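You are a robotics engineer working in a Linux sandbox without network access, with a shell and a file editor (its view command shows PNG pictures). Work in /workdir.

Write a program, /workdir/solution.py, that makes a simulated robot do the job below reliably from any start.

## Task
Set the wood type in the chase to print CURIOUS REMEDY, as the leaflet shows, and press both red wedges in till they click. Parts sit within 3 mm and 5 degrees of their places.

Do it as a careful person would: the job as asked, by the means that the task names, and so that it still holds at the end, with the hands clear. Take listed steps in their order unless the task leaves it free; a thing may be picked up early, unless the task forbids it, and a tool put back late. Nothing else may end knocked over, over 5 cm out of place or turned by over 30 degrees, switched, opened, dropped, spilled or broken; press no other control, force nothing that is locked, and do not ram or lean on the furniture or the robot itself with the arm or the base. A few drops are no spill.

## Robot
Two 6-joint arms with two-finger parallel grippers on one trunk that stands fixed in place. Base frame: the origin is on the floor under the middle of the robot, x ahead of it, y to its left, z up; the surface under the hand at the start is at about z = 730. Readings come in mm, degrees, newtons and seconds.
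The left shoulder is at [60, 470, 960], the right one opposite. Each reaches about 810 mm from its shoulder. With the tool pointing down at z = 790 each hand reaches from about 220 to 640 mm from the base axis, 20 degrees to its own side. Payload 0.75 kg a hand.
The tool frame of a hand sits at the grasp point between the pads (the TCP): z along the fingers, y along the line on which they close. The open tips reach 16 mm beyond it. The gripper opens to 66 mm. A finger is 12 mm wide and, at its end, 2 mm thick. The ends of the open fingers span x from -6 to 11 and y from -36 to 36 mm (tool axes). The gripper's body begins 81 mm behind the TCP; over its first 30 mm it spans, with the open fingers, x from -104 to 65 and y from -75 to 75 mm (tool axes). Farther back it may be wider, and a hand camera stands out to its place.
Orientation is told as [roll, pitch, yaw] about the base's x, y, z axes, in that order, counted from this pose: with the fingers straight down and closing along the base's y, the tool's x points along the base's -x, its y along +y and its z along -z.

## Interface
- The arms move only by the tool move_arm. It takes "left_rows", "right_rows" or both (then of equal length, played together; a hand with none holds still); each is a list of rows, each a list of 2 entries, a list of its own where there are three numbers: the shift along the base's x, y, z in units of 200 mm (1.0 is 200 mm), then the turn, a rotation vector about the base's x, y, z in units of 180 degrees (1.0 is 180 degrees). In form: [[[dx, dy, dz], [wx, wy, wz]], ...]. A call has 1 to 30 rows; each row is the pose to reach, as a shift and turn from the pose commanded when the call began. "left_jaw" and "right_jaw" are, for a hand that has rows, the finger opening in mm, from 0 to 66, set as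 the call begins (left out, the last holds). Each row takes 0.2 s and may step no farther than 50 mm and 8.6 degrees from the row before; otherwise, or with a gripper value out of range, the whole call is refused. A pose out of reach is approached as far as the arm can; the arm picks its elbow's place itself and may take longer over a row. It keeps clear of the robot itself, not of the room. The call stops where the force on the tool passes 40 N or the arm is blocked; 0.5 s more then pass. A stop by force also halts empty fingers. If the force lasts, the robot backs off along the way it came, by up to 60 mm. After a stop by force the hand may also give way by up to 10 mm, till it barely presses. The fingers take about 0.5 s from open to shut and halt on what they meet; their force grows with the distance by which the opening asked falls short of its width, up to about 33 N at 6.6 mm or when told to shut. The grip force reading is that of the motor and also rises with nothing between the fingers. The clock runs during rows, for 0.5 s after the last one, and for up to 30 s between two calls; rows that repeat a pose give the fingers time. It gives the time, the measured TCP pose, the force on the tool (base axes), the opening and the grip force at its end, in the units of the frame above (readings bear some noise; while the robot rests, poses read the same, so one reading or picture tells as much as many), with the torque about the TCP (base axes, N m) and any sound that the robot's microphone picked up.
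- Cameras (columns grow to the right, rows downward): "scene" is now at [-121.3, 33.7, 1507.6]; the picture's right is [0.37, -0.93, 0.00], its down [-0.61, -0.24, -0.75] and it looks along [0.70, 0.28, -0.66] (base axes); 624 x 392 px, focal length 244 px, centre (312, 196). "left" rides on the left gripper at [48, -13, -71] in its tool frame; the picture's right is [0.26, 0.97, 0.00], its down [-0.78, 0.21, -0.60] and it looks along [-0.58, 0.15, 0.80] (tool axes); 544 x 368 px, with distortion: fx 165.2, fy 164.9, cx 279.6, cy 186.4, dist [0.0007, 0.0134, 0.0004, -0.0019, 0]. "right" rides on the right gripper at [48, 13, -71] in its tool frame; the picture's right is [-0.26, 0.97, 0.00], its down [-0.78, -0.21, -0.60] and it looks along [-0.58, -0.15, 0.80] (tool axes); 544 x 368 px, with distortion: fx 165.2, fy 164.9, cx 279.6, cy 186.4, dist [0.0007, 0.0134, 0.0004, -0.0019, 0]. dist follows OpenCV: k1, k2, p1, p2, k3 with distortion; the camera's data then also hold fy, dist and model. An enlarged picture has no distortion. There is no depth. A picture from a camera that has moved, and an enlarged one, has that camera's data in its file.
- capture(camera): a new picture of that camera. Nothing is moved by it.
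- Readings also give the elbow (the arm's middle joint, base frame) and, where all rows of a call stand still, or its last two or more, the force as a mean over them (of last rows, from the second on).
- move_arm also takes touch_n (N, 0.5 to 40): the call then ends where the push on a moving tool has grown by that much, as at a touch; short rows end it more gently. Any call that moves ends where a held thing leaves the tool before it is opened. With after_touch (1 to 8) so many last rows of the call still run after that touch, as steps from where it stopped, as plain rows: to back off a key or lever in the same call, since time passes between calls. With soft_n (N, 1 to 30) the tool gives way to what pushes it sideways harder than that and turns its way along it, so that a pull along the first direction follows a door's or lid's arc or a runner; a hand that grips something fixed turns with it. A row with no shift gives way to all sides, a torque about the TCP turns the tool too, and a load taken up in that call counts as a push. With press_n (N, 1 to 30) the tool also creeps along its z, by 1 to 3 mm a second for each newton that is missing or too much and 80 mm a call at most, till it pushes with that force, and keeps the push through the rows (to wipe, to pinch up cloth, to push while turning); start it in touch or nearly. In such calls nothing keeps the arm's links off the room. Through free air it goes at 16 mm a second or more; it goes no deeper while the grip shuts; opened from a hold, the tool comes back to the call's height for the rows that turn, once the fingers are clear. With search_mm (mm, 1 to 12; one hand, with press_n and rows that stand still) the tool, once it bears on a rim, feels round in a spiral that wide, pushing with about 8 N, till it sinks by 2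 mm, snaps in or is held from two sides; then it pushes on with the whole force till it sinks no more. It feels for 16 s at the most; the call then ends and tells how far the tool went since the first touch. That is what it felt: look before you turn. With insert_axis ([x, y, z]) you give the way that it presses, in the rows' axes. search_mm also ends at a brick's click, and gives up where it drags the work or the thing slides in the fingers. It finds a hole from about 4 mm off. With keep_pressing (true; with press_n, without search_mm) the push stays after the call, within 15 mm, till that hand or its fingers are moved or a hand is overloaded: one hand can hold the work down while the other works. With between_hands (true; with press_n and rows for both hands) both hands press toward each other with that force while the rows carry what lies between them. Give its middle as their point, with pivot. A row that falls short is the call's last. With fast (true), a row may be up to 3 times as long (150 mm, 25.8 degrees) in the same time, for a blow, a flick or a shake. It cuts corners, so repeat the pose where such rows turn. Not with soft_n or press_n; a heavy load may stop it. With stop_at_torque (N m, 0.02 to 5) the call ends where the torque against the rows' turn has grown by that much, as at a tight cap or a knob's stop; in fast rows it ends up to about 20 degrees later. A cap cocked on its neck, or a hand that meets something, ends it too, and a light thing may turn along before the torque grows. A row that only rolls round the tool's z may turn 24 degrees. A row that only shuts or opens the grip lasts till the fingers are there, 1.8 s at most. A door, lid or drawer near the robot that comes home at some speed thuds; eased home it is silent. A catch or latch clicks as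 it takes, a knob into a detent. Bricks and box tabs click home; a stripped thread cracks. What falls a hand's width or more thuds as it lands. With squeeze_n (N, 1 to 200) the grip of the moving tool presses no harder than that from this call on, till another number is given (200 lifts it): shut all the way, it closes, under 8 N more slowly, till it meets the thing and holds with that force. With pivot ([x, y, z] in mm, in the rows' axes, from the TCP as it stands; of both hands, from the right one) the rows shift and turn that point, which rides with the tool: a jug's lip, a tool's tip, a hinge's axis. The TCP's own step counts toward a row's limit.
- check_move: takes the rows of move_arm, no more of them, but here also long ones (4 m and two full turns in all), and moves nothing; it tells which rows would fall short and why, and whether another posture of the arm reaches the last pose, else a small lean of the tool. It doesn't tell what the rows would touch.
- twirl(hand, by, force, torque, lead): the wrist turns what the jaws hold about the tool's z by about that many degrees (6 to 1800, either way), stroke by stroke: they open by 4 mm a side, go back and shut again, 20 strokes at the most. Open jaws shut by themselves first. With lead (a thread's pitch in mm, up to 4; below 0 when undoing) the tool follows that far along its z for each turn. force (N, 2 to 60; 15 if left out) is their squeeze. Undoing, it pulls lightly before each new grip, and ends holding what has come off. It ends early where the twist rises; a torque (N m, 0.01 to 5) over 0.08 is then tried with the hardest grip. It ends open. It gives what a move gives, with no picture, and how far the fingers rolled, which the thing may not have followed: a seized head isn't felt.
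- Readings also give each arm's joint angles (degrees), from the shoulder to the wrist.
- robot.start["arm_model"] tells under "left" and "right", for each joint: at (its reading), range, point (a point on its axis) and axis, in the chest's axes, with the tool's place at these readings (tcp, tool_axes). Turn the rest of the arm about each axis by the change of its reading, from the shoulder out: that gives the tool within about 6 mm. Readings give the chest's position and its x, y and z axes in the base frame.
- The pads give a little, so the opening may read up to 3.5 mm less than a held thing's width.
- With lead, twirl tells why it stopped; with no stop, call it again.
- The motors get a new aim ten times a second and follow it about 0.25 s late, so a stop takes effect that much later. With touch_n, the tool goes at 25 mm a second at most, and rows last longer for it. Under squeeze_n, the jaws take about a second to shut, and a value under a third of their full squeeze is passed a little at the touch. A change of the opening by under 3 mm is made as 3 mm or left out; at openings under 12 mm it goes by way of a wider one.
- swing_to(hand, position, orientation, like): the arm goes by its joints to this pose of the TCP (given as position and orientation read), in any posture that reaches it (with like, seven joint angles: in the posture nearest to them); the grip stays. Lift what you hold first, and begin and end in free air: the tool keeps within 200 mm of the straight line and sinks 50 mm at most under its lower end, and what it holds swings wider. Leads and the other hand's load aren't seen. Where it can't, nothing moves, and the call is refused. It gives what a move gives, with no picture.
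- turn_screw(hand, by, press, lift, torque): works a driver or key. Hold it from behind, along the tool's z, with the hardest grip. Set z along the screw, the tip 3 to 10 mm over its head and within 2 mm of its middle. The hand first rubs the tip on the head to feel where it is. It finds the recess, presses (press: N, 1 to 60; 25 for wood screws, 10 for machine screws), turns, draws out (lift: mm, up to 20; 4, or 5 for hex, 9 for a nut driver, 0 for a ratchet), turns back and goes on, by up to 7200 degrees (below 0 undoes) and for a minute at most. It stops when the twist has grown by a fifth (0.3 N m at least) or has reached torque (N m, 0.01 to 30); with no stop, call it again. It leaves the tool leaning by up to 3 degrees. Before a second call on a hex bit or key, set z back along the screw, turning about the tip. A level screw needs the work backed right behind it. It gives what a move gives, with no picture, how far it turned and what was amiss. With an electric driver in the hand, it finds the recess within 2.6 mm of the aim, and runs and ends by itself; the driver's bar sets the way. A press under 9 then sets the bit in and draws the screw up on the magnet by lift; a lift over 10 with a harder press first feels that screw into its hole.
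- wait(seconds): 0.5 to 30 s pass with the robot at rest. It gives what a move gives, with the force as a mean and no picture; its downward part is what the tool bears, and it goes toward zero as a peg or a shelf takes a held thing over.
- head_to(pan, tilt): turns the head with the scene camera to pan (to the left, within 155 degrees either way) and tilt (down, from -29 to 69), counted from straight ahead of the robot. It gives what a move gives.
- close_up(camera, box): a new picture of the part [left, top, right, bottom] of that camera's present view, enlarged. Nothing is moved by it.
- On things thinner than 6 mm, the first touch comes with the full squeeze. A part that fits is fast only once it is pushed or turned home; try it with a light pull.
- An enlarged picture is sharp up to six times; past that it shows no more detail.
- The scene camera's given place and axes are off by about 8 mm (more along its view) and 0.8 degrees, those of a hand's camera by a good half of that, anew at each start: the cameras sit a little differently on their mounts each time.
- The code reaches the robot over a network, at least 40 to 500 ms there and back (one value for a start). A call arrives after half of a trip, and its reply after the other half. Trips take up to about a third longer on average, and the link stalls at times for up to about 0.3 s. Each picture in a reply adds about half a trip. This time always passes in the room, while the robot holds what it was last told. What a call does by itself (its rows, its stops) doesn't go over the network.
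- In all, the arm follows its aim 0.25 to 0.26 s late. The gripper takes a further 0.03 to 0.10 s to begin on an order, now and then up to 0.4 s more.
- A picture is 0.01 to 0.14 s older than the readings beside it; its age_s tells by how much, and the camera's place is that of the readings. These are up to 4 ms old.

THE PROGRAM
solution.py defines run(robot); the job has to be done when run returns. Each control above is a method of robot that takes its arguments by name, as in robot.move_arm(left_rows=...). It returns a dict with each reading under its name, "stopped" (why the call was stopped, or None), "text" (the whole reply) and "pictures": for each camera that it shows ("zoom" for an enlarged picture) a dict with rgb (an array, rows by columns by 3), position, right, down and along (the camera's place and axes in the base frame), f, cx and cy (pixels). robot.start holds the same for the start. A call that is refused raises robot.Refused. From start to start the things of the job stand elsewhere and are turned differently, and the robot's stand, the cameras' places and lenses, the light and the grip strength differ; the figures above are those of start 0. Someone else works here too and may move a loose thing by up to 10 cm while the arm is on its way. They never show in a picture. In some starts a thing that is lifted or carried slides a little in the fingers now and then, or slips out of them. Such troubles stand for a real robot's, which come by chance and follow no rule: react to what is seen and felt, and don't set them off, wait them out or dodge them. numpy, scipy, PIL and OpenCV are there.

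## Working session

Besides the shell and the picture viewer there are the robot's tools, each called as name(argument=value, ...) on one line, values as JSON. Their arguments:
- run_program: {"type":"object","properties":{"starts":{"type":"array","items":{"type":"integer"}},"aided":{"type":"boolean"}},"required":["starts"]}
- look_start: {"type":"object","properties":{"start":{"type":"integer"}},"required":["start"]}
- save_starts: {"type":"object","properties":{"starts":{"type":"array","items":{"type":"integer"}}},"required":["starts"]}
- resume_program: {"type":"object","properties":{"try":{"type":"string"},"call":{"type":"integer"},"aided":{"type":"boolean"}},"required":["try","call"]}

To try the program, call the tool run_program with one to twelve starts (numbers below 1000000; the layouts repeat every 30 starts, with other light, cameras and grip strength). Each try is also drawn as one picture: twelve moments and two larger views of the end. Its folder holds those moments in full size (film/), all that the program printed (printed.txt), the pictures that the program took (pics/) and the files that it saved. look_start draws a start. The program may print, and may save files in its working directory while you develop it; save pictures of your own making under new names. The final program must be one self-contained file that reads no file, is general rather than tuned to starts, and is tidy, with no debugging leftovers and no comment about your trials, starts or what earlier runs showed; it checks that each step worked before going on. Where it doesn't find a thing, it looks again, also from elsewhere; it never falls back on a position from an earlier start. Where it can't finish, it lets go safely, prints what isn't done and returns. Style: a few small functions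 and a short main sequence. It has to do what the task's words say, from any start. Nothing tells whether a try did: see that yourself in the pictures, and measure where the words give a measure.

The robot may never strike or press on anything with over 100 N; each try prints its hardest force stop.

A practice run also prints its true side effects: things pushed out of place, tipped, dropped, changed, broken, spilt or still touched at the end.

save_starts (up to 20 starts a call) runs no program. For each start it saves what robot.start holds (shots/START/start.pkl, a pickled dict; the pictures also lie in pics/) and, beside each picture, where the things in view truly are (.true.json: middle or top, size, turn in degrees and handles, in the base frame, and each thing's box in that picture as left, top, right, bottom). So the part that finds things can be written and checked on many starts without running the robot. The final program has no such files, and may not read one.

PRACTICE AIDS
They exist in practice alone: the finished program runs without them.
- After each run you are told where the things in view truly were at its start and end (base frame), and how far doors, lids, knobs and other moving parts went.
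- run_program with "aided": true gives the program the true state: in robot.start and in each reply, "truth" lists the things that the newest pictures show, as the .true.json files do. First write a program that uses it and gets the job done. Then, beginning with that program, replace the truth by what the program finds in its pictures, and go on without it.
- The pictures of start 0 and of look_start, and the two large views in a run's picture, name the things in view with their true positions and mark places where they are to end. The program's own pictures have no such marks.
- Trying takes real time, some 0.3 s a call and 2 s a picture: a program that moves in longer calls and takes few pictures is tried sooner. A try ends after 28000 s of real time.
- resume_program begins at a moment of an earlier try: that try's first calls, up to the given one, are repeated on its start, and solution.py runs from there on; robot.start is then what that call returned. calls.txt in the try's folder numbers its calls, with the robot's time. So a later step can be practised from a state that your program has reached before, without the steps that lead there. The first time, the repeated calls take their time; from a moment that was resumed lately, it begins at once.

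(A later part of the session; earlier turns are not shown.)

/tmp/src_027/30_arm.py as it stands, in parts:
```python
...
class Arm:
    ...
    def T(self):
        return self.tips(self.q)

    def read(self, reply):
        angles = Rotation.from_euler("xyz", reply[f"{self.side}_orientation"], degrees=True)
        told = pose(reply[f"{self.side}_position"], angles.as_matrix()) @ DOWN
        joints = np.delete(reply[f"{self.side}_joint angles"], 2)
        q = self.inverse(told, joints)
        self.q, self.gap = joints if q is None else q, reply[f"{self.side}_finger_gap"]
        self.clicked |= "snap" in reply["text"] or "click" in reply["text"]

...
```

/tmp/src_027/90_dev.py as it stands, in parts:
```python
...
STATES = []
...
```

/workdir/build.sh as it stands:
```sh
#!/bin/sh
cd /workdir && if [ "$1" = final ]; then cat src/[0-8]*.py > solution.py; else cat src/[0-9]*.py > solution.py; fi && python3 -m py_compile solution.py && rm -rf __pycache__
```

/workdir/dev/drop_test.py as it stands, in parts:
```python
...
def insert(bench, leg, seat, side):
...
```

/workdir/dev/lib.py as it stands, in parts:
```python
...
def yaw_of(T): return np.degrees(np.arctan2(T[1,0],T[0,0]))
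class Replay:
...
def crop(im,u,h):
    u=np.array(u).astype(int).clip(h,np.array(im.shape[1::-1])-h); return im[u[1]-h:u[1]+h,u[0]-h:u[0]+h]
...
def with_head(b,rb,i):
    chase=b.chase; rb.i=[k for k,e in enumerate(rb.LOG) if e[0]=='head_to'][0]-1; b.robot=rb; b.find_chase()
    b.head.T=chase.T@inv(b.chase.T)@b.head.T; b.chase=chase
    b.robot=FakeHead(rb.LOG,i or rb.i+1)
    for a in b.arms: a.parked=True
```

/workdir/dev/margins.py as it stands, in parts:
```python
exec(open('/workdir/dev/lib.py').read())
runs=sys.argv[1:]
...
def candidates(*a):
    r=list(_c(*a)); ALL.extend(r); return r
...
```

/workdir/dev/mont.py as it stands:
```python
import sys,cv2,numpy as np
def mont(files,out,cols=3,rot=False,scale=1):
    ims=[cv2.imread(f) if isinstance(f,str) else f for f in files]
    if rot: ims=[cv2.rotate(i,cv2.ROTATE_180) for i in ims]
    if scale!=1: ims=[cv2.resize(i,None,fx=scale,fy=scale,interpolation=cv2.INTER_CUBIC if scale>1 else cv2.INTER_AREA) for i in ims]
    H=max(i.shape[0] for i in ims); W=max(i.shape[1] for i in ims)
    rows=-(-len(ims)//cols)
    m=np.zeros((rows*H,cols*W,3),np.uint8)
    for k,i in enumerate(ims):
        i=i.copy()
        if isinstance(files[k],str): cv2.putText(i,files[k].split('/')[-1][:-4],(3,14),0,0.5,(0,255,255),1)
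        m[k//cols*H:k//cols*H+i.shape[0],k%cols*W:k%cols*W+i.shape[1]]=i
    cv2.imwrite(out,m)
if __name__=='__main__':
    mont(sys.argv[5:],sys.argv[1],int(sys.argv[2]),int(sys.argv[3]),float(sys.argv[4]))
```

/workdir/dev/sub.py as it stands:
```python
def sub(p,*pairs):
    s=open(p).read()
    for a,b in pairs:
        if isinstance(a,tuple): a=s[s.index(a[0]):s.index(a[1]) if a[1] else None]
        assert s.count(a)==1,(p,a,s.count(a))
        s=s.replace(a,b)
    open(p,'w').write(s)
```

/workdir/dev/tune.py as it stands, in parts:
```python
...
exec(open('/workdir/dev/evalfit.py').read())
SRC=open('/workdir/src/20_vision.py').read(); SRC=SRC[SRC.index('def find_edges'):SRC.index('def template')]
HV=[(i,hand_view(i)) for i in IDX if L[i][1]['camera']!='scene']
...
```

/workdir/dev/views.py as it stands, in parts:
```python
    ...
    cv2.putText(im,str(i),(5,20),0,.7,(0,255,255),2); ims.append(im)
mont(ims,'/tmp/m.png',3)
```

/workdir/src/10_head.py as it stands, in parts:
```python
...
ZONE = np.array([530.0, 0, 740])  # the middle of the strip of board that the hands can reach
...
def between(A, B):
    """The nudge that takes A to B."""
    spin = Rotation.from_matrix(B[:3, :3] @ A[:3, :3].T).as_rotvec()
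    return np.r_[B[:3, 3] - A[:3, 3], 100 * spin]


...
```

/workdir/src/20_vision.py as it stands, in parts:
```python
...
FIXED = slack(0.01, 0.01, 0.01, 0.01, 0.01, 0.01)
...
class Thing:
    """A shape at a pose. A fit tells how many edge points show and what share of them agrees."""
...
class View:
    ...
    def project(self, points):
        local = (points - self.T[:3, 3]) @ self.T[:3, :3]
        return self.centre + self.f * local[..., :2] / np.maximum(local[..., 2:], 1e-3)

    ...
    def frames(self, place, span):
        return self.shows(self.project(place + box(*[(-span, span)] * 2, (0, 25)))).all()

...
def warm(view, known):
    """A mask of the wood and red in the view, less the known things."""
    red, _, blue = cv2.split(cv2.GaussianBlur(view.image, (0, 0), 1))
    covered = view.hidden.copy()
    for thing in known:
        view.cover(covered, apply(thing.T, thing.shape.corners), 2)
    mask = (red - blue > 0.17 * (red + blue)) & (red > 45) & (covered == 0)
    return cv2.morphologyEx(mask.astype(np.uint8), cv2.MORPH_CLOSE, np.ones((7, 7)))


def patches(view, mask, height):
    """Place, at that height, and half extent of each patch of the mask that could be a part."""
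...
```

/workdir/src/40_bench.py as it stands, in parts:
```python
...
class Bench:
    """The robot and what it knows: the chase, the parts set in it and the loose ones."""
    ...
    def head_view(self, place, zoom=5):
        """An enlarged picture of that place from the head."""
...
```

```bash
cd /workdir && cat > /tmp/t1.py <<'E'
exec(open('/workdir/dev/lib.py').read())
run='runs/025_start49'
rb=Replay(run); st=rb.STATES[0]; ref=[Thing(n,T) for n,T,*_ in st[2]]
b=Bench(rb); b.chase=Thing('chase',ref[0].T,FIXED); with_head(b,rb,0)
views = [b.head_view(ZONE + (0, y, 0)) for y in range(-480, 481, 240)]
C=[Thing(n,T) for s in rb.STATES for n,T,*_ in s[2] if n=='C'][0]; print(C.T[:3,3], yaw_of(C.T))
ims=[]
for v in views:
    m=warm(v,[])
    print([(p.round(),round(s,1)) for p,s in patches(v,m,b.level+12)])
    if v.frames(C.T[:3,3],20):
        u=v.project(C.middle)
        ims+= [cv2.resize(crop(v.image.astype('u1')[:,:,::-1],u,90),None,fx=3,fy=3), cv2.resize(crop(np.dstack([m*255]*3),u,90),None,fx=3,fy=3)]
        for sc,t in candidates(v,['C','O','D'],np.r_[C.T[:2,3],b.level],10,[b.chase]): print(sc,t.name,t.agrees,between(C.T,t.T))
cv2.imwrite('/tmp/m.png',np.hstack(ims))
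E
python3 /tmp/t1.py
```

```text
[529.63  43.94 739.78] 3.3812043804354452
[]
[(array([451., -24., 752.]), np.float64(23.9)), (array([453., -90., 752.]), np.float64(24.0)), (array([530., -88., 752.]), np.float64(24.7)), (array([528., -22., 752.]), np.float64(25.7)), (array([656., -84., 752.]), np.float64(27.4))]
[(array([436.,  94., 752.]), np.float64(16.4)), (array([451., -24., 752.]), np.float64(23.9)), (array([450.,  42., 752.]), np.float64(24.3)), (array([453., -90., 752.]), np.float64(24.0)), (array([517.,  43., 752.]), np.float64(15.8)), (array([537.,  97., 752.]), np.float64(13.0)), (array([530., -88., 752.]), np.float64(24.7)), (array([528., -22., 752.]), np.float64(25.7)), (array([604.,  45., 752.]), np.float64(25.1)), (array([618., 195., 752.]), np.float64(80.9)), (array([656., -84., 752.]), np.float64(27.4)), (array([736., 289., 752.]), np.float64(7.9)), (array([743., 126., 752.]), np.float64(64.3)), (array([759., 282., 752.]), np.float64(10.5))]
1.0844912462764316 C 0.7777777777777778 [ 0.26 -0.14  0.    0.   -0.   -3.52]
0.3443110972642899 C 0.3 [  0.03  -0.24   0.     0.     0.   310.32]
0.7805862997167854 O 0.4946236559139785 [ 0.17  0.76  0.    0.   -0.    5.46]
0.7670789207379842 D 0.5154639175257731 [   0.36    0.54    0.     -0.     -0.   -310.2 ]
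0.6055939670690555 D 0.41237113402061853 [ 0.19  0.42  0.    0.   -0.    3.85]
[(array([419., 318., 752.]), np.float64(11.7)), (array([436.,  94., 752.]), np.float64(16.4)), (array([449., -12., 752.]), np.float64(6.2)), (array([439., 453., 752.]), np.float64(23.2)), (array([441., 390., 752.]), np.float64(23.3)), (array([450.,  42., 752.]), np.float64(24.3)), (array([459., 312., 752.]), np.float64(13.2)), (array([464., 329., 752.]), np.float64(11.8)), (array([517.,  43., 752.]), np.float64(15.8)), (array([515., 321., 752.]), np.float64(17.9)), (array([514., 391., 752.]), np.float64(20.2)), (array([517., 457., 752.]), np.float64(25.0)), (array([537.,  97., 752.]), np.float64(13.0)), (array([528., -11., 752.]), np.float64(25.1)), (array([591., 393., 752.]), np.float64(20.1)), (array([593., 460., 752.]), np.float64(23.1)), (array([604.,  45., 752.]), np.float64(25.1)), (array([607., 521., 752.]), np.float64(20.4)), (array([617., 225., 752.]), np.float64(111.0)), (array([747., 126., 752.]), np.float64(64.3)), (array([749., 321., 752.]), np.float64(49.6)), (array([755., 391., 752.]), np.float64(12.4))]
1.0844946437411838 C 0.7777777777777778 [ 0.26 -0.14  0.    0.   -0.   -3.52]
0.3443117678165436 C 0.3 [  0.03  -0.24   0.     0.     0.   310.32]
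0.7858001615411492 O 0.5053763440860215 [ 0.19  0.76  0.    0.   -0.    5.45]
0.7674951995770956 D 0.5154639175257731 [   0.35    0.54    0.     -0.     -0.   -310.21]
0.6055331107267399 D 0.41237113402061853 [ 0.19  0.42  0.    0.   -0.    3.85]
[(array([419., 318., 752.]), np.float64(11.7)), (array([436., 521., 752.]), np.float64(22.3)), (array([439., 457., 752.]), np.float64(23.2)), (array([441., 390., 752.]), np.float64(23.3)), (array([459., 312., 752.]), np.float64(13.2)), (array([464., 329., 752.]), np.float64(11.8)), (array([515., 321., 752.]), np.float64(17.9)), (array([514., 391., 752.]), np.float64(20.2)), (array([513., 523., 752.]), np.float64(21.2)), (array([517., 457., 752.]), np.float64(25.0)), (array([591., 393., 752.]), np.float64(20.1)), (array([593., 460., 752.]), np.float64(23.1)), (array([615., 284., 752.]), np.float64(51.5)), (array([602., 526., 752.]), np.float64(26.3)), (array([749., 321., 752.]), np.float64(49.6)), (array([755., 391., 752.]), np.float64(12.4))]
```

View /tmp/m.png

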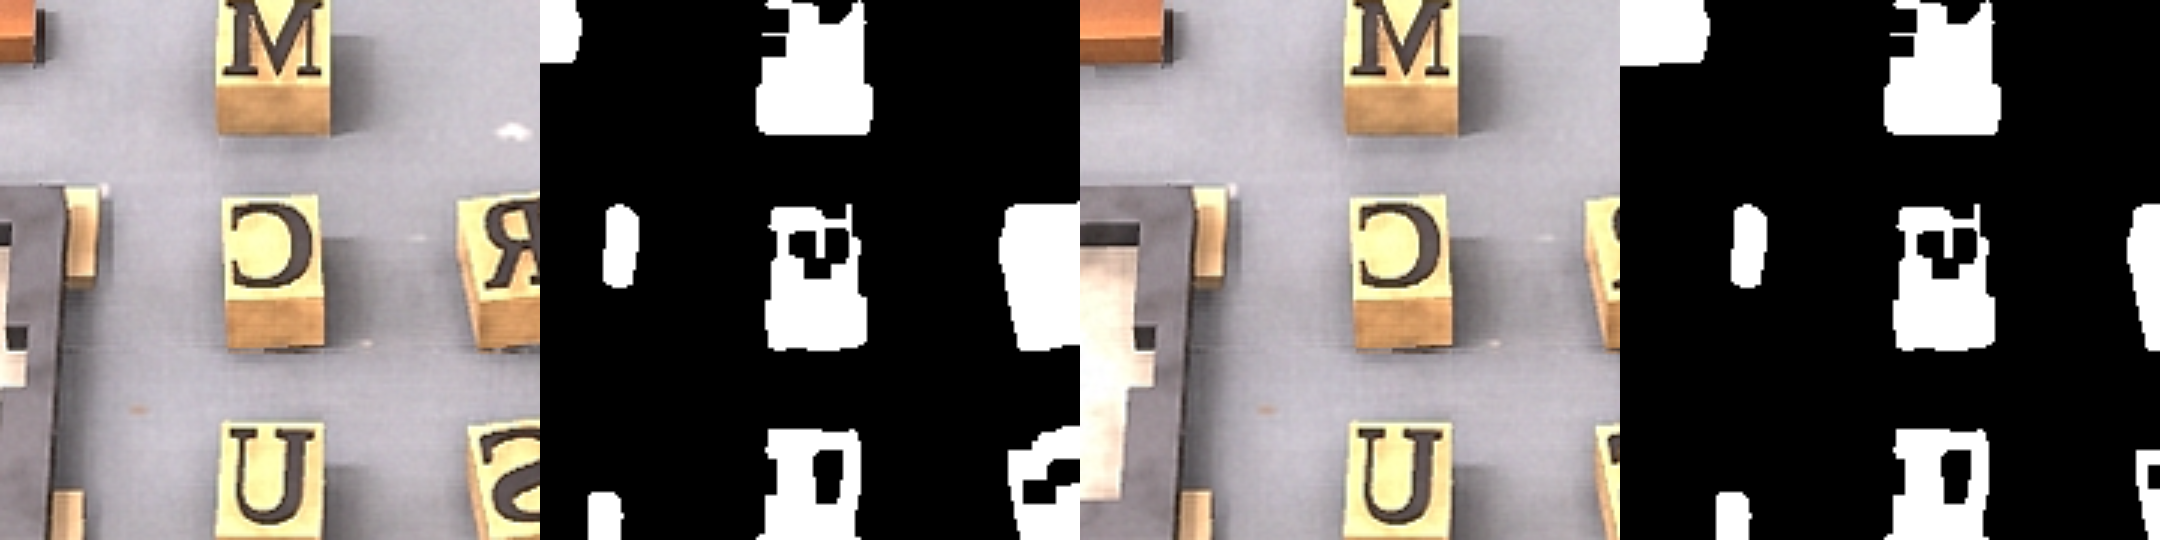

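```bash
cd /workdir && cat > /tmp/t2.py <<'E'
exec(open('/workdir/dev/lib.py').read())
def warm2(view, known):
    red, green, blue = cv2.split(cv2.GaussianBlur(view.image, (0, 0), 1))
    covered = view.hidden.copy()
    mask = (red - blue > 0.17 * (red + blue)) & (red > 45) | (green - blue > 45)
    return cv2.morphologyEx((mask & (covered == 0)).astype(np.uint8), cv2.MORPH_CLOSE, np.ones((7, 7)))
for run in sys.argv[1:]:
    rb=Replay(run); st=rb.STATES[0]; ref=[Thing(n,T) for n,T,*_ in st[2]]
    b=Bench(rb); b.chase=Thing('chase',ref[0].T,FIXED); with_head(b,rb,0)
    views = [b.head_view(ZONE + (0, y, 0)) for y in range(-480, 481, 240)]
    out=[]
    for w in (warm,warm2):
        sp=[x for v in views for x in patches(v,w(v,[]),b.level+12)]
        best=sorted((max([s for p,s in sp if norm((p-r.middle)[:2])<max(20,s)]+[0]),r.name) for r in ref[1:])
        out.append((['%.1f %s'%x for x in best[:3]], sum(s>16 for p,s in sp)))
    print(run[-11:],*out,flush=True)
E
export OMP_NUM_THREADS=1 OPENBLAS_NUM_THREADS=1; (python3 /tmp/t2.py runs/025_* & python3 /tmp/t2.py runs/023_*; wait)
```

```text
025_start44 (['24.8 U', '24.8 E', '24.9 U'], np.int64(45)) (['24.8 U', '24.8 E', '24.9 U'], np.int64(45))
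023_start32 (['26.3 U', '26.3 U', '27.0 S'], np.int64(42)) (['26.3 U', '26.3 U', '27.0 S'], np.int64(42))
025_start45 (['25.0 E', '25.0 U', '25.1 U'], np.int64(47)) (['25.0 E', '25.0 U', '25.1 U'], np.int64(47))
023_start33 (['23.7 E', '24.0 E', '24.2 U'], np.int64(29)) (['23.7 E', '24.0 E', '24.2 U'], np.int64(29))
025_start46 (['25.4 U', '25.6 E', '25.8 U'], np.int64(38)) (['25.4 U', '25.6 E', '25.8 U'], np.int64(38))
023_start34 (['25.6 E', '25.6 U', '25.6 U'], np.int64(43)) (['25.6 E', '25.6 U', '25.6 U'], np.int64(43))
025_start47 (['25.6 E', '25.6 U', '26.0 U'], np.int64(45)) (['25.6 E', '25.6 U', '26.0 U'], np.int64(45))
023_start35 (['16.2 S', '19.7 M', '22.4 U'], np.int64(31)) (['16.2 S', '19.7 M', '22.4 U'], np.int64(31))
025_start48 (['25.1 E', '25.2 U', '25.4 U'], np.int64(48)) (['25.1 E', '25.2 U', '25.4 U'], np.int64(48))
023_start36 (['25.2 Y', '25.2 U', '25.3 U'], np.int64(38)) (['25.2 Y', '25.2 U', '25.3 U'], np.int64(38))
025_start49 (['20.1 star', '20.2 cog', '21.2 O'], np.int64(42)) (['23.1 I', '23.2 E', '23.7 U'], np.int64(47))
023_start37 (['25.1 E', '25.4 Y', '25.4 U'], np.int64(51)) (['25.1 E', '25.4 Y', '25.4 U'], np.int64(51))
025_start50 (['25.2 Y', '25.6 U', '25.6 E'], np.int64(35)) (['25.2 Y', '25.6 U', '25.6 E'], np.int64(35))
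023_start38 (['25.1 E', '25.1 U', '25.2 U'], np.int64(49)) (['25.1 E', '25.1 U', '25.2 U'], np.int64(49))
025_start51 (['24.6 E', '25.0 U', '25.1 D'], np.int64(47)) (['24.6 E', '25.0 U', '25.1 D'], np.int64(47))
023_start39 (['25.5 U', '25.7 D', '25.7 U'], np.int64(41)) (['25.5 U', '25.7 D', '25.7 U'], np.int64(41))
025_start52 (['25.4 E', '25.5 U', '25.7 U'], np.int64(44)) (['25.4 E', '25.5 U', '25.7 U'], np.int64(44))
023_start40 (['24.9 U', '24.9 U', '25.3 E'], np.int64(43)) (['24.9 U', '24.9 U', '25.3 E'], np.int64(43))
025_start53 (['20.4 S', '22.1 E', '23.5 I'], np.int64(42)) (['20.4 S', '22.1 E', '23.5 I'], np.int64(42))
023_start41 (['17.4 S', '24.7 E', '25.0 U'], np.int64(32)) (['17.4 S', '24.7 E', '25.0 U'], np.int64(32))
025_start54 (['24.8 E', '24.9 U', '25.0 U'], np.int64(51)) (['24.8 E', '24.9 U', '25.0 U'], np.int64(51))
023_start42 (['24.3 E', '24.5 U', '24.5 Y'], np.int64(30)) (['24.3 E', '24.5 U', '24.5 Y'], np.int64(30))
025_start55 (['24.7 E', '24.8 U', '24.8 U'], np.int64(43)) (['24.7 E', '24.8 U', '24.8 U'], np.int64(43))
023_start43 (['24.8 E', '24.8 U', '25.0 U'], np.int64(47)) (['24.8 E', '24.8 U', '25.0 U'], np.int64(47))
```

```bash
cd /workdir && cat > /tmp/t3.py <<'E'
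exec(open('/workdir/dev/lib.py').read())
ims=[]
for run in sys.argv[1:]:
    rb=Replay(run); st=rb.STATES[0]; ref=[Thing(n,T) for n,T,*_ in st[2]]
    b=Bench(rb); b.chase=Thing('chase',ref[0].T,FIXED); with_head(b,rb,0)
    C=[t for t in ref if t.name=='S'][0]
    v=b.head_view(C.middle); m=warm(v,[]); u=v.project(C.middle)
    print(C.middle)
    ims+= [np.hstack([cv2.resize(crop(v.image.astype('u1')[:,:,::-1],u,120),None,fx=2,fy=2), cv2.resize(crop(np.dstack([m*255]*3),u,120),None,fx=2,fy=2)])]
    u=u.astype(int); print(v.image[u[1]-24:u[1]+25:8,u[0]-16:u[0]+17:8].astype(int).tolist())
cv2.imwrite('/tmp/m.png',np.vstack(ims))
E
python3 /tmp/t3.py runs/023_start35 runs/023_start41
```

```text
[434.24 -54.96 749.72]
[[[43, 43, 47], [149, 131, 104], [151, 130, 96], [8, 3, 1], [66, 54, 38]], [[0, 0, 0], [159, 137, 101], [180, 163, 139], [42, 40, 45], [41, 37, 35]], [[171, 145, 109], [43, 43, 48], [40, 41, 46], [10, 8, 5], [146, 124, 93]], [[160, 138, 105], [44, 44, 49], [148, 127, 94], [151, 128, 96], [43, 44, 49]], [[168, 145, 114], [150, 133, 115], [0, 0, 0], [82, 69, 55], [152, 126, 99]], [[109, 91, 72], [118, 97, 71], [111, 93, 67], [111, 90, 66], [114, 95, 71]], [[110, 95, 78], [95, 78, 57], [102, 85, 63], [93, 75, 55], [91, 74, 54]]]
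[446.67 -63.4  750.99]
[[[50, 49, 51], [192, 168, 128], [194, 165, 117], [63, 52, 36], [73, 61, 45]], [[105, 85, 55], [192, 164, 117], [191, 166, 127], [48, 47, 49], [53, 49, 44]], [[200, 170, 122], [53, 53, 54], [49, 47, 51], [40, 31, 19], [165, 138, 96]], [[189, 163, 119], [49, 48, 50], [178, 151, 106], [183, 158, 109], [48, 41, 36]], [[196, 170, 123], [100, 84, 59], [27, 21, 15], [46, 37, 21], [151, 128, 95]], [[140, 118, 86], [164, 139, 98], [129, 107, 71], [122, 102, 68], [128, 109, 76]], [[119, 102, 77], [115, 95, 64], [116, 97, 67], [106, 88, 61], [107, 89, 62]]]
```

View /tmp/m.png

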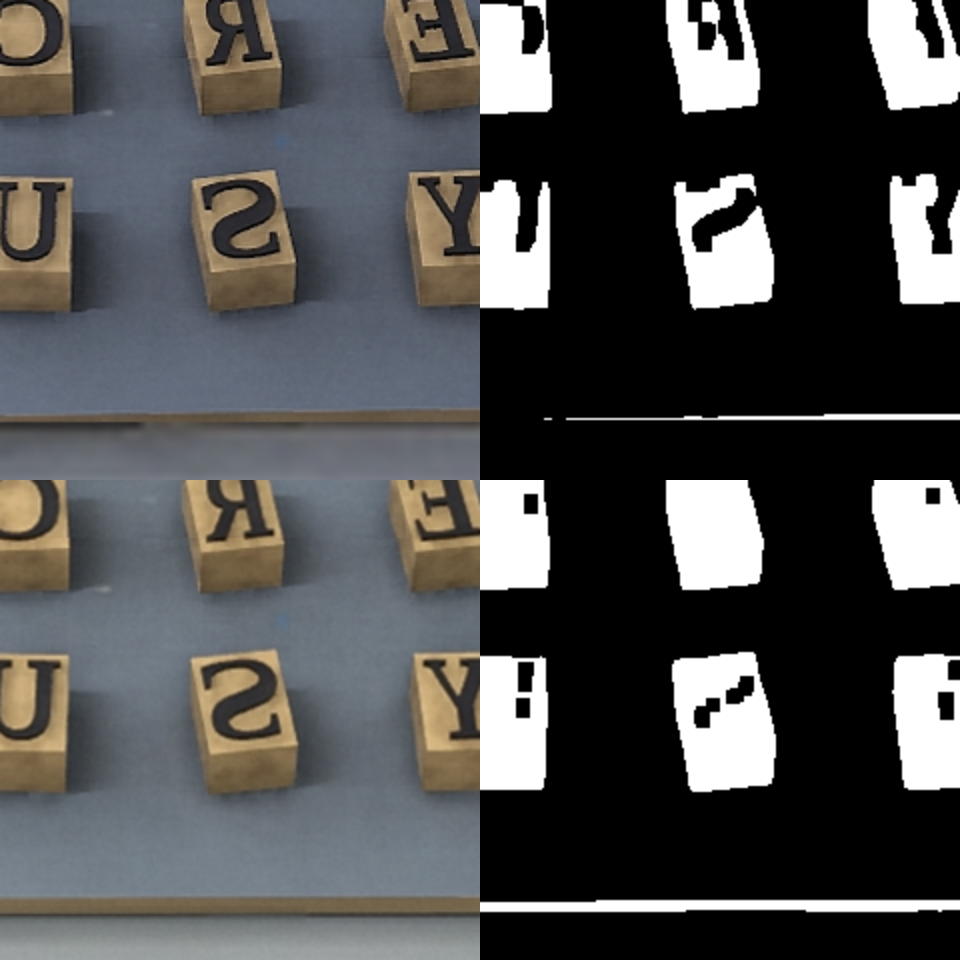

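```bash
cd /workdir && cat dev/sub.py && python3 - <<'E'
import sys; sys.path.insert(0,'dev')
from sub import sub
sub('src/20_vision.py',
("""    red, _, blue = cv2.split(cv2.GaussianBlur(view.image, (0, 0), 1))
""","""    red, green, blue = cv2.split(cv2.GaussianBlur(view.image, (0, 0), 1))
"""),
("""    mask = (red - blue > 0.17 * (red + blue)) & (red > 45) & (covered == 0)
    return cv2.morphologyEx(mask.astype(np.uint8), cv2.MORPH_CLOSE, np.ones((7, 7)))
""","""    mask = (red - blue > 0.16 * (red + blue)) & (red > 45) | (green - blue > 45)
    return cv2.morphologyEx(np.uint8(mask & (covered == 0)), cv2.MORPH_CLOSE, np.ones((11, 11)))
"""))
E
sed -i 's/for w in (warm,warm2)/for w in (warm,)/' /tmp/t2.py
export OMP_NUM_THREADS=1 OPENBLAS_NUM_THREADS=1; (python3 /tmp/t2.py runs/025_* runs/021_* & python3 /tmp/t2.py runs/023_* runs/022_*; wait) | sort -t"'" -k2 | awk '{print $1,$2,$3,$NF}' | tr '\n' ';'
```

```text
def sub(p,*pairs):
    s=open(p).read()
    for a,b in pairs:
        if isinstance(a,tuple): a=s[s.index(a[0]):s.index(a[1]) if a[1] else None]
        assert s.count(a)==1,(p,a,s.count(a))
        s=s.replace(a,b)
    open(p,'w').write(s)
025_start53 (['22.6 E', np.int64(44));025_start49 (['23.2 E', np.int64(47));022_start21 (['23.3 E', np.int64(38));023_start35 (['23.4 E', np.int64(33));/021_start8 (['24.1 E', np.int64(41));/022_start8 (['24.1 E', np.int64(41));023_start33 (['24.4 E', np.int64(31));022_start17 (['24.5 E', np.int64(48));023_start42 (['24.6 Y', np.int64(34));021_start10 (['24.7 Y', np.int64(33));/021_start9 (['24.7 Y', np.int64(47));023_start43 (['24.8 E', np.int64(47));021_start14 (['24.8 U', np.int64(51));025_start44 (['24.9 E', np.int64(45));025_start51 (['24.9 E', np.int64(47));022_start19 (['25.0 E', np.int64(43));023_start41 (['25.0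 U', np.int64(38));025_start54 (['25.0 U', np.int64(51));021_start13 (['25.0 Y', np.int64(37));025_start55 (['25.1 E', np.int64(45));023_start38 (['25.1 E', np.int64(52));025_start45 (['25.1 U', np.int64(50));025_start48 (['25.2 E', np.int64(52));023_start36 (['25.2 Y', np.int64(40));025_start50 (['25.2 Y', np.int64(41));023_start40 (['25.3 U', np.int64(45));022_start15 (['25.3 U', np.int64(38));/022_start7 (['25.3 U', np.int64(42));022_start20 (['25.3 U', np.int64(40));021_start11 (['25.4 D', np.int64(51));025_start52 (['25.4 E', np.int64(46));023_start37 (['25.4 Y', np.int64(51));/021_start7 (['25.6 E', np.int64(42));023_start34 (['25.6 E', np.int64(43));025_start47 (['25.6 U', np.int64(45));023_start39 (['25.7 U', np.int64(41));022_start18 (['25.7 U', np.int64(37));021_start12 (['25.7 Y', np.int64(38));022_start12 (['25.7 Y', np.int64(38));025_start46 (['25.9 U', np.int64(40));022_start16 (['26.1 Y', np.int64(58));023_start32 (['26.3 U', np.int64(39));
```

```bash
cd /workdir && ./build.sh && cat dev/drop_test.py >> solution.py && python3 -m py_compile solution.py && rm -rf __pycache__ /tmp/src_028 && cp -r src /tmp/src_028
```

```text
(no output)
```

run_program(starts=[44,45,46,47,49,52,53,55], aided=true)

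```text
start 44: the program ran to its end; ended at 1033 s after 382 calls; force stops 0; side effects: none; picture: runs/028_start44/film.png
truly, at the start (base frame, mm): spacing bar middle [625.0, 195.0, 747.0], turned -89.0 degrees; star type block middle [606.0, 365.0, 753.0], turned 85.0 degrees; letter c block middle [528.0, 15.0, 753.0], turned -88.0 degrees; letter u block middle [450.0, 15.0, 753.0], turned -92.0 degrees; letter r block middle [528.0, -51.0, 753.0], turned -83.0 degrees; letter i block middle [606.0, 431.0, 753.0], turned -94.0 degrees; letter o block middle [528.0, 497.0, 753.0], turned -97.0 degrees; letter u block middle [450.0, 365.0, 753.0], turned -92.0 degrees; letter s block middle [450.0, -51.0, 753.0], turned 97.0 degrees; letter r block middle [528.0, 431.0, 753.0], turned -84.0 degrees; letter e block middle [450.0, 431.0, 753.0], turned 85.0 degrees; letter m block middle [606.0, 15.0, 753.0], turned -91.0 degrees; letter e block middle [528.0, -117.0, 753.0], turned -83.0 degrees; letter d block middle [450.0, 497.0, 753.0], turned 96.0 degrees; letter y block middle [450.0, -117.0, 753.0], turned -88.0 degrees; cog type block middle [528.0, 365.0, 753.0], turned -88.0 degrees
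truly, at the end (base frame, mm): spacing bar middle [511.0, 189.0, 763.0], turned -86.0 degrees; star type block middle [606.0, 365.0, 753.0], turned 85.0 degrees; letter c block middle [528.0, 15.0, 753.0], turned -88.0 degrees; letter u block middle [450.0, 15.0, 753.0], turned -92.0 degrees; letter r block middle [528.0, -51.0, 753.0], turned -83.0 degrees; letter i block middle [606.0, 431.0, 753.0], turned -94.0 degrees; letter o block middle [528.0, 497.0, 753.0], turned -97.0 degrees; letter u block middle [450.0, 365.0, 753.0], turned -92.0 degrees; letter s block middle [450.0, -51.0, 753.0], turned 97.0 degrees; letter r block middle [528.0, 431.0, 753.0], turned -84.0 degrees; letter e block middle [450.0, 431.0, 753.0], turned 85.0 degrees; letter m block middle [606.0, 15.0, 753.0], turned -91.0 degrees; letter e block middle [528.0, -117.0, 753.0], turned -83.0 degrees; letter d block middle [450.0, 497.0, 753.0], turned 96.0 degrees; letter y block middle [450.0, -117.0, 753.0], turned -88.0 degrees; cog type block middle [528.0, 365.0, 753.0], turned -88.0 degrees
Not finished: the bar was not found. Not set: cog, wedge, U, C, D, U, star, E, R, S, O, M, Y, R, I, wedge, E, bar.

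start 45: the program ran to its end; ended at 2121 s after 848 calls; force stops 0; side effects: none; picture: runs/028_start45/film.png
truly, at the start (base frame, mm): spacing bar middle [625.0, 195.0, 747.0], turned -89.0 degrees; star type block middle [606.0, 365.0, 753.0], turned 85.0 degrees; letter c block middle [528.0, 15.0, 753.0], turned -88.0 degrees; letter u block middle [450.0, 15.0, 753.0], turned -92.0 degrees; letter r block middle [528.0, -51.0, 753.0], turned -83.0 degrees; letter i block middle [606.0, 431.0, 753.0], turned -94.0 degrees; letter o block middle [528.0, 497.0, 753.0], turned -97.0 degrees; letter u block middle [450.0, 365.0, 753.0], turned -92.0 degrees; letter s block middle [450.0, -51.0, 753.0], turned 97.0 degrees; letter r block middle [528.0, 431.0, 753.0], turned -84.0 degrees; letter e block middle [450.0, 431.0, 753.0], turned 85.0 degrees; letter m block middle [606.0, 15.0, 753.0], turned -91.0 degrees; letter e block middle [528.0, -117.0, 753.0], turned -83.0 degrees; letter d block middle [450.0, 497.0, 753.0], turned 96.0 degrees; letter y block middle [450.0, -117.0, 753.0], turned -88.0 degrees; cog type block middle [528.0, 365.0, 753.0], turned -88.0 degrees
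truly, at the end (base frame, mm): spacing bar middle [495.0, 189.0, 753.0], turned -90.0 degrees; star type block middle [524.0, 96.0, 759.0], turned 90.0 degrees; letter c block middle [524.0, 119.0, 759.0], turned -90.0 degrees; letter u block middle [524.0, 145.0, 759.0], turned -90.0 degrees; letter r block middle [467.0, 99.0, 759.0], turned -90.0 degrees; letter i block middle [524.0, 191.0, 759.0], turned -90.0 degrees; letter o block middle [524.0, 211.0, 759.0], turned -90.0 degrees; letter u block middle [524.0, 237.0, 759.0], turned -90.0 degrees; letter s block middle [524.0, 263.0, 759.0], turned -90.0 degrees; letter r block middle [524.0, 171.0, 759.0], turned -90.0 degrees; letter e block middle [467.0, 124.0, 759.0], turned -90.0 degrees; letter m block middle [467.0, 152.0, 759.0], turned -90.0 degrees; letter e block middle [466.0, 180.0, 759.0], turned -90.0 degrees; letter d block middle [467.0, 205.0, 759.0], turned -90.0 degrees; letter y block middle [466.0, 231.0, 759.0], turned -90.0 degrees; cog type block middle [467.0, 260.0, 759.0], turned -90.0 degrees
Both rows are set and both wedges have clicked.

start 46: the program ran to its end; ended at 2360 s after 1014 calls; force stops 0; side effects: none; picture: runs/028_start46/film.png
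truly, at the start (base frame, mm): spacing bar middle [625.0, 195.0, 747.0], turned -89.0 degrees; star type block middle [606.0, 365.0, 753.0], turned 85.0 degrees; letter c block middle [528.0, 15.0, 753.0], turned -88.0 degrees; letter u block middle [450.0, 15.0, 753.0], turned -92.0 degrees; letter r block middle [528.0, -51.0, 753.0], turned -83.0 degrees; letter i block middle [606.0, 431.0, 753.0], turned -94.0 degrees; letter o block middle [528.0, 497.0, 753.0], turned -97.0 degrees; letter u block middle [450.0, 365.0, 753.0], turned -92.0 degrees; letter s block middle [450.0, -51.0, 753.0], turned 97.0 degrees; letter r block middle [528.0, 431.0, 753.0], turned -84.0 degrees; letter e block middle [450.0, 431.0, 753.0], turned 85.0 degrees; letter m block middle [606.0, 15.0, 753.0], turned -91.0 degrees; letter e block middle [528.0, -117.0, 753.0], turned -83.0 degrees; letter d block middle [450.0, 497.0, 753.0], turned 96.0 degrees; letter y block middle [450.0, -117.0, 753.0], turned -88.0 degrees; cog type block middle [528.0, 365.0, 753.0], turned -88.0 degrees
truly, at the end (base frame, mm): spacing bar middle [496.0, 190.0, 753.0], turned -90.0 degrees; star type block middle [524.0, 96.0, 759.0], turned 90.0 degrees; letter c block middle [524.0, 119.0, 759.0], turned -90.0 degrees; letter u block middle [524.0, 145.0, 759.0], turned -90.0 degrees; letter r block middle [467.0, 99.0, 759.0], turned -90.0 degrees; letter i block middle [524.0, 191.0, 759.0], turned -90.0 degrees; letter o block middle [524.0, 211.0, 759.0], turned -90.0 degrees; letter u block middle [524.0, 237.0, 759.0], turned -90.0 degrees; letter s block middle [524.0, 264.0, 759.0], turned -90.0 degrees; letter r block middle [524.0, 171.0, 759.0], turned -90.0 degrees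; letter e block middle [467.0, 124.0, 759.0], turned -90.0 degrees; letter m block middle [467.0, 152.0, 759.0], turned -90.0 degrees; letter e block middle [467.0, 180.0, 759.0], turned -90.0 degrees; letter d block middle [466.0, 205.0, 759.0], turned -90.0 degrees; letter y block middle [466.0, 231.0, 759.0], turned -90.0 degrees; cog type block middle [466.0, 260.0, 759.0], turned -90.0 degrees
Both rows are set and both wedges have clicked.

start 47: the program ran to its end; ended at 450 s after 190 calls; force stops 0; side effects: none; picture: runs/028_start47/film.png
truly, at the start (base frame, mm): spacing bar middle [625.0, 195.0, 747.0], turned -89.0 degrees; star type block middle [606.0, 365.0, 753.0], turned 85.0 degrees; letter c block middle [528.0, 15.0, 753.0], turned -88.0 degrees; letter u block middle [450.0, 15.0, 753.0], turned -92.0 degrees; letter r block middle [528.0, -51.0, 753.0], turned -83.0 degrees; letter i block middle [606.0, 431.0, 753.0], turned -94.0 degrees; letter o block middle [528.0, 497.0, 753.0], turned -97.0 degrees; letter u block middle [450.0, 365.0, 753.0], turned -92.0 degrees; letter s block middle [450.0, -51.0, 753.0], turned 97.0 degrees; letter r block middle [528.0, 431.0, 753.0], turned -84.0 degrees; letter e block middle [450.0, 431.0, 753.0], turned 85.0 degrees; letter m block middle [606.0, 15.0, 753.0], turned -91.0 degrees; letter e block middle [528.0, -117.0, 753.0], turned -83.0 degrees; letter d block middle [450.0, 497.0, 753.0], turned 96.0 degrees; letter y block middle [450.0, -117.0, 753.0], turned -88.0 degrees; cog type block middle [528.0, 365.0, 753.0], turned -88.0 degrees
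truly, at the end (base frame, mm): spacing bar middle [501.0, 190.0, 758.0], turned -93.0 degrees; star type block middle [606.0, 365.0, 753.0], turned 85.0 degrees; letter c block middle [528.0, 15.0, 753.0], turned -88.0 degrees; letter u block middle [450.0, 15.0, 753.0], turned -92.0 degrees; letter r block middle [528.0, -51.0, 753.0], turned -83.0 degrees; letter i block middle [606.0, 431.0, 753.0], turned -94.0 degrees; letter o block middle [528.0, 497.0, 753.0], turned -97.0 degrees; letter u block middle [450.0, 365.0, 753.0], turned -92.0 degrees; letter s block middle [450.0, -51.0, 753.0], turned 97.0 degrees; letter r block middle [528.0, 431.0, 753.0], turned -84.0 degrees; letter e block middle [450.0, 431.0, 753.0], turned 85.0 degrees; letter m block middle [606.0, 15.0, 753.0], turned -91.0 degrees; letter e block middle [528.0, -117.0, 753.0], turned -83.0 degrees; letter d block middle [450.0, 497.0, 753.0], turned 96.0 degrees; letter y block middle [450.0, -117.0, 753.0], turned -88.0 degrees; cog type block middle [528.0, 365.0, 753.0], turned -88.0 degrees
Not finished: the bar cannot be gripped where it lies. Not set: wedge, cog, C, U, D, star, U, R, M, E, O, S, wedge, R, I, Y, E, bar.

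start 49: the program ran to its end; ended at 1551 s after 622 calls; force stops 0; side effects: none; picture: runs/028_start49/film.png
truly, at the start (base frame, mm): spacing bar middle [625.0, 195.0, 747.0], turned -89.0 degrees; star type block middle [606.0, 365.0, 753.0], turned 85.0 degrees; letter c block middle [528.0, 15.0, 753.0], turned -88.0 degrees; letter u block middle [450.0, 15.0, 753.0], turned -92.0 degrees; letter r block middle [528.0, -51.0, 753.0], turned -83.0 degrees; letter i block middle [606.0, 431.0, 753.0], turned -94.0 degrees; letter o block middle [528.0, 497.0, 753.0], turned -97.0 degrees; letter u block middle [450.0, 365.0, 753.0], turned -92.0 degrees; letter s block middle [450.0, -51.0, 753.0], turned 97.0 degrees; letter r block middle [528.0, 431.0, 753.0], turned -84.0 degrees; letter e block middle [450.0, 431.0, 753.0], turned 85.0 degrees; letter m block middle [606.0, 15.0, 753.0], turned -91.0 degrees; letter e block middle [528.0, -117.0, 753.0], turned -83.0 degrees; letter d block middle [450.0, 497.0, 753.0], turned 96.0 degrees; letter y block middle [450.0, -117.0, 753.0], turned -88.0 degrees; cog type block middle [528.0, 365.0, 753.0], turned -88.0 degrees
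truly, at the end (base frame, mm): spacing bar middle [496.0, 189.0, 753.0], turned -90.0 degrees; star type block middle [524.0, 95.0, 759.0], turned 90.0 degrees; letter c block middle [524.0, 118.0, 759.0], turned -90.0 degrees; letter u block middle [524.0, 144.0, 759.0], turned -90.0 degrees; letter r block middle [467.0, 98.0, 759.0], turned -90.0 degrees; letter i block middle [524.0, 191.0, 759.0], turned -90.0 degrees; letter o block middle [524.0, 211.0, 759.0], turned -90.0 degrees; letter u block middle [524.0, 237.0, 759.0], turned -90.0 degrees; letter s block middle [524.0, 263.0, 759.0], turned -90.0 degrees; letter r block middle [524.0, 171.0, 759.0], turned -90.0 degrees; letter e block middle [467.0, 124.0, 759.0], turned -90.0 degrees; letter m block middle [467.0, 152.0, 759.0], turned -90.0 degrees; letter e block middle [467.0, 180.0, 759.0], turned -90.0 degrees; letter d block middle [467.0, 205.0, 759.0], turned -90.0 degrees; letter y block middle [467.0, 231.0, 759.0], turned -90.0 degrees; cog type block middle [467.0, 260.0, 759.0], turned -90.0 degrees
Both rows are set and both wedges have clicked.

start 52: the program ran to its end; ended at 1649 s after 620 calls; force stops 0; side effects: none; picture: runs/028_start52/film.png
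truly, at the start (base frame, mm): spacing bar middle [625.0, 195.0, 747.0], turned -89.0 degrees; star type block middle [606.0, 365.0, 753.0], turned 85.0 degrees; letter c block middle [528.0, 15.0, 753.0], turned -88.0 degrees; letter u block middle [450.0, 15.0, 753.0], turned -92.0 degrees; letter r block middle [528.0, -51.0, 753.0], turned -83.0 degrees; letter i block middle [606.0, 431.0, 753.0], turned -94.0 degrees; letter o block middle [528.0, 497.0, 753.0], turned -97.0 degrees; letter u block middle [450.0, 365.0, 753.0], turned -92.0 degrees; letter s block middle [450.0, -51.0, 753.0], turned 97.0 degrees; letter r block middle [528.0, 431.0, 753.0], turned -84.0 degrees; letter e block middle [450.0, 431.0, 753.0], turned 85.0 degrees; letter m block middle [606.0, 15.0, 753.0], turned -91.0 degrees; letter e block middle [528.0, -117.0, 753.0], turned -83.0 degrees; letter d block middle [450.0, 497.0, 753.0], turned 96.0 degrees; letter y block middle [450.0, -117.0, 753.0], turned -88.0 degrees; cog type block middle [528.0, 365.0, 753.0], turned -88.0 degrees
truly, at the end (base frame, mm): spacing bar middle [496.0, 189.0, 753.0], turned -90.0 degrees; star type block middle [524.0, 96.0, 759.0], turned 90.0 degrees; letter c block middle [524.0, 119.0, 759.0], turned -90.0 degrees; letter u block middle [524.0, 145.0, 759.0], turned -90.0 degrees; letter r block middle [467.0, 99.0, 759.0], turned -90.0 degrees; letter i block middle [524.0, 191.0, 759.0], turned -90.0 degrees; letter o block middle [524.0, 211.0, 759.0], turned -90.0 degrees; letter u block middle [524.0, 237.0, 759.0], turned -90.0 degrees; letter s block middle [524.0, 263.0, 759.0], turned -90.0 degrees; letter r block middle [524.0, 171.0, 759.0], turned -90.0 degrees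; letter e block middle [467.0, 124.0, 759.0], turned -90.0 degrees; letter m block middle [467.0, 152.0, 759.0], turned -90.0 degrees; letter e block middle [467.0, 180.0, 759.0], turned -90.0 degrees; letter d block middle [467.0, 205.0, 759.0], turned -90.0 degrees; letter y block middle [467.0, 231.0, 759.0], turned -90.0 degrees; cog type block middle [467.0, 260.0, 759.0], turned -90.0 degrees
Both rows are set and both wedges have clicked.

start 53: the program ran to its end; ended at 1835 s after 776 calls; force stops 0; side effects: none; picture: runs/028_start53/film.png
truly, at the start (base frame, mm): spacing bar middle [625.0, 195.0, 747.0], turned -89.0 degrees; star type block middle [606.0, 365.0, 753.0], turned 85.0 degrees; letter c block middle [528.0, 15.0, 753.0], turned -88.0 degrees; letter u block middle [450.0, 15.0, 753.0], turned -92.0 degrees; letter r block middle [528.0, -51.0, 753.0], turned -83.0 degrees; letter i block middle [606.0, 431.0, 753.0], turned -94.0 degrees; letter o block middle [528.0, 497.0, 753.0], turned -97.0 degrees; letter u block middle [450.0, 365.0, 753.0], turned -92.0 degrees; letter s block middle [450.0, -51.0, 753.0], turned 97.0 degrees; letter r block middle [528.0, 431.0, 753.0], turned -84.0 degrees; letter e block middle [450.0, 431.0, 753.0], turned 85.0 degrees; letter m block middle [606.0, 15.0, 753.0], turned -91.0 degrees; letter e block middle [528.0, -117.0, 753.0], turned -83.0 degrees; letter d block middle [450.0, 497.0, 753.0], turned 96.0 degrees; letter y block middle [450.0, -117.0, 753.0], turned -88.0 degrees; cog type block middle [528.0, 365.0, 753.0], turned -88.0 degrees
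truly, at the end (base frame, mm): spacing bar middle [496.0, 189.0, 753.0], turned -90.0 degrees; star type block middle [524.0, 96.0, 759.0], turned 90.0 degrees; letter c block middle [524.0, 119.0, 759.0], turned -90.0 degrees; letter u block middle [524.0, 145.0, 759.0], turned -90.0 degrees; letter r block middle [467.0, 99.0, 759.0], turned -90.0 degrees; letter i block middle [524.0, 191.0, 759.0], turned -90.0 degrees; letter o block middle [524.0, 211.0, 759.0], turned -90.0 degrees; letter u block middle [524.0, 237.0, 759.0], turned -90.0 degrees; letter s block middle [524.0, 264.0, 759.0], turned -89.0 degrees; letter r block middle [524.0, 171.0, 759.0], turned -90.0 degrees; letter e block middle [467.0, 124.0, 759.0], turned -90.0 degrees; letter m block middle [467.0, 152.0, 759.0], turned -90.0 degrees; letter e block middle [467.0, 180.0, 759.0], turned -90.0 degrees; letter d block middle [467.0, 205.0, 759.0], turned -90.0 degrees; letter y block middle [467.0, 231.0, 759.0], turned -90.0 degrees; cog type block middle [467.0, 260.0, 759.0], turned -90.0 degrees
Both rows are set and both wedges have clicked.

start 55: the program ran to its end; ended at 707 s after 330 calls; force stops 0; side effects: none; picture: runs/028_start55/film.png
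truly, at the start (base frame, mm): spacing bar middle [625.0, 195.0, 747.0], turned -89.0 degrees; star type block middle [606.0, 365.0, 753.0], turned 85.0 degrees; letter c block middle [528.0, 15.0, 753.0], turned -88.0 degrees; letter u block middle [450.0, 15.0, 753.0], turned -92.0 degrees; letter r block middle [528.0, -51.0, 753.0], turned -83.0 degrees; letter i block middle [606.0, 431.0, 753.0], turned -94.0 degrees; letter o block middle [528.0, 497.0, 753.0], turned -97.0 degrees; letter u block middle [450.0, 365.0, 753.0], turned -92.0 degrees; letter s block middle [450.0, -51.0, 753.0], turned 97.0 degrees; letter r block middle [528.0, 431.0, 753.0], turned -84.0 degrees; letter e block middle [450.0, 431.0, 753.0], turned 85.0 degrees; letter m block middle [606.0, 15.0, 753.0], turned -91.0 degrees; letter e block middle [528.0, -117.0, 753.0], turned -83.0 degrees; letter d block middle [450.0, 497.0, 753.0], turned 96.0 degrees; letter y block middle [450.0, -117.0, 753.0], turned -88.0 degrees; cog type block middle [528.0, 365.0, 753.0], turned -88.0 degrees
truly, at the end (base frame, mm): spacing bar middle [494.0, 189.0, 753.0], turned -90.0 degrees; star type block middle [523.0, 96.0, 759.0], turned -90.0 degrees; letter c block middle [523.0, 119.0, 759.0], turned -90.0 degrees; letter u block middle [522.0, 145.0, 759.0], turned -90.0 degrees; letter r block middle [350.0, 100.0, 742.0], turned -110.0 degrees; letter i block middle [522.0, 191.0, 759.0], turned -90.0 degrees; letter o block middle [522.0, 211.0, 759.0], turned -90.0 degrees; letter u block middle [522.0, 238.0, 759.0], turned -90.0 degrees; letter s block middle [523.0, 266.0, 759.0], turned -88.0 degrees; letter r block middle [522.0, 171.0, 759.0], turned -90.0 degrees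; letter e block middle [450.0, 431.0, 753.0], turned 85.0 degrees; letter m block middle [606.0, 15.0, 753.0], turned -91.0 degrees; letter e block middle [528.0, -117.0, 753.0], turned -83.0 degrees; letter d block middle [450.0, 497.0, 753.0], turned 96.0 degrees; letter y block middle [450.0, -117.0, 753.0], turned -88.0 degrees; cog type block middle [528.0, 365.0, 753.0], turned -88.0 degrees
Not finished: the R cannot be gripped where it lies. Not set: cog, D, wedge, E, M, wedge, Y, E, R.
```

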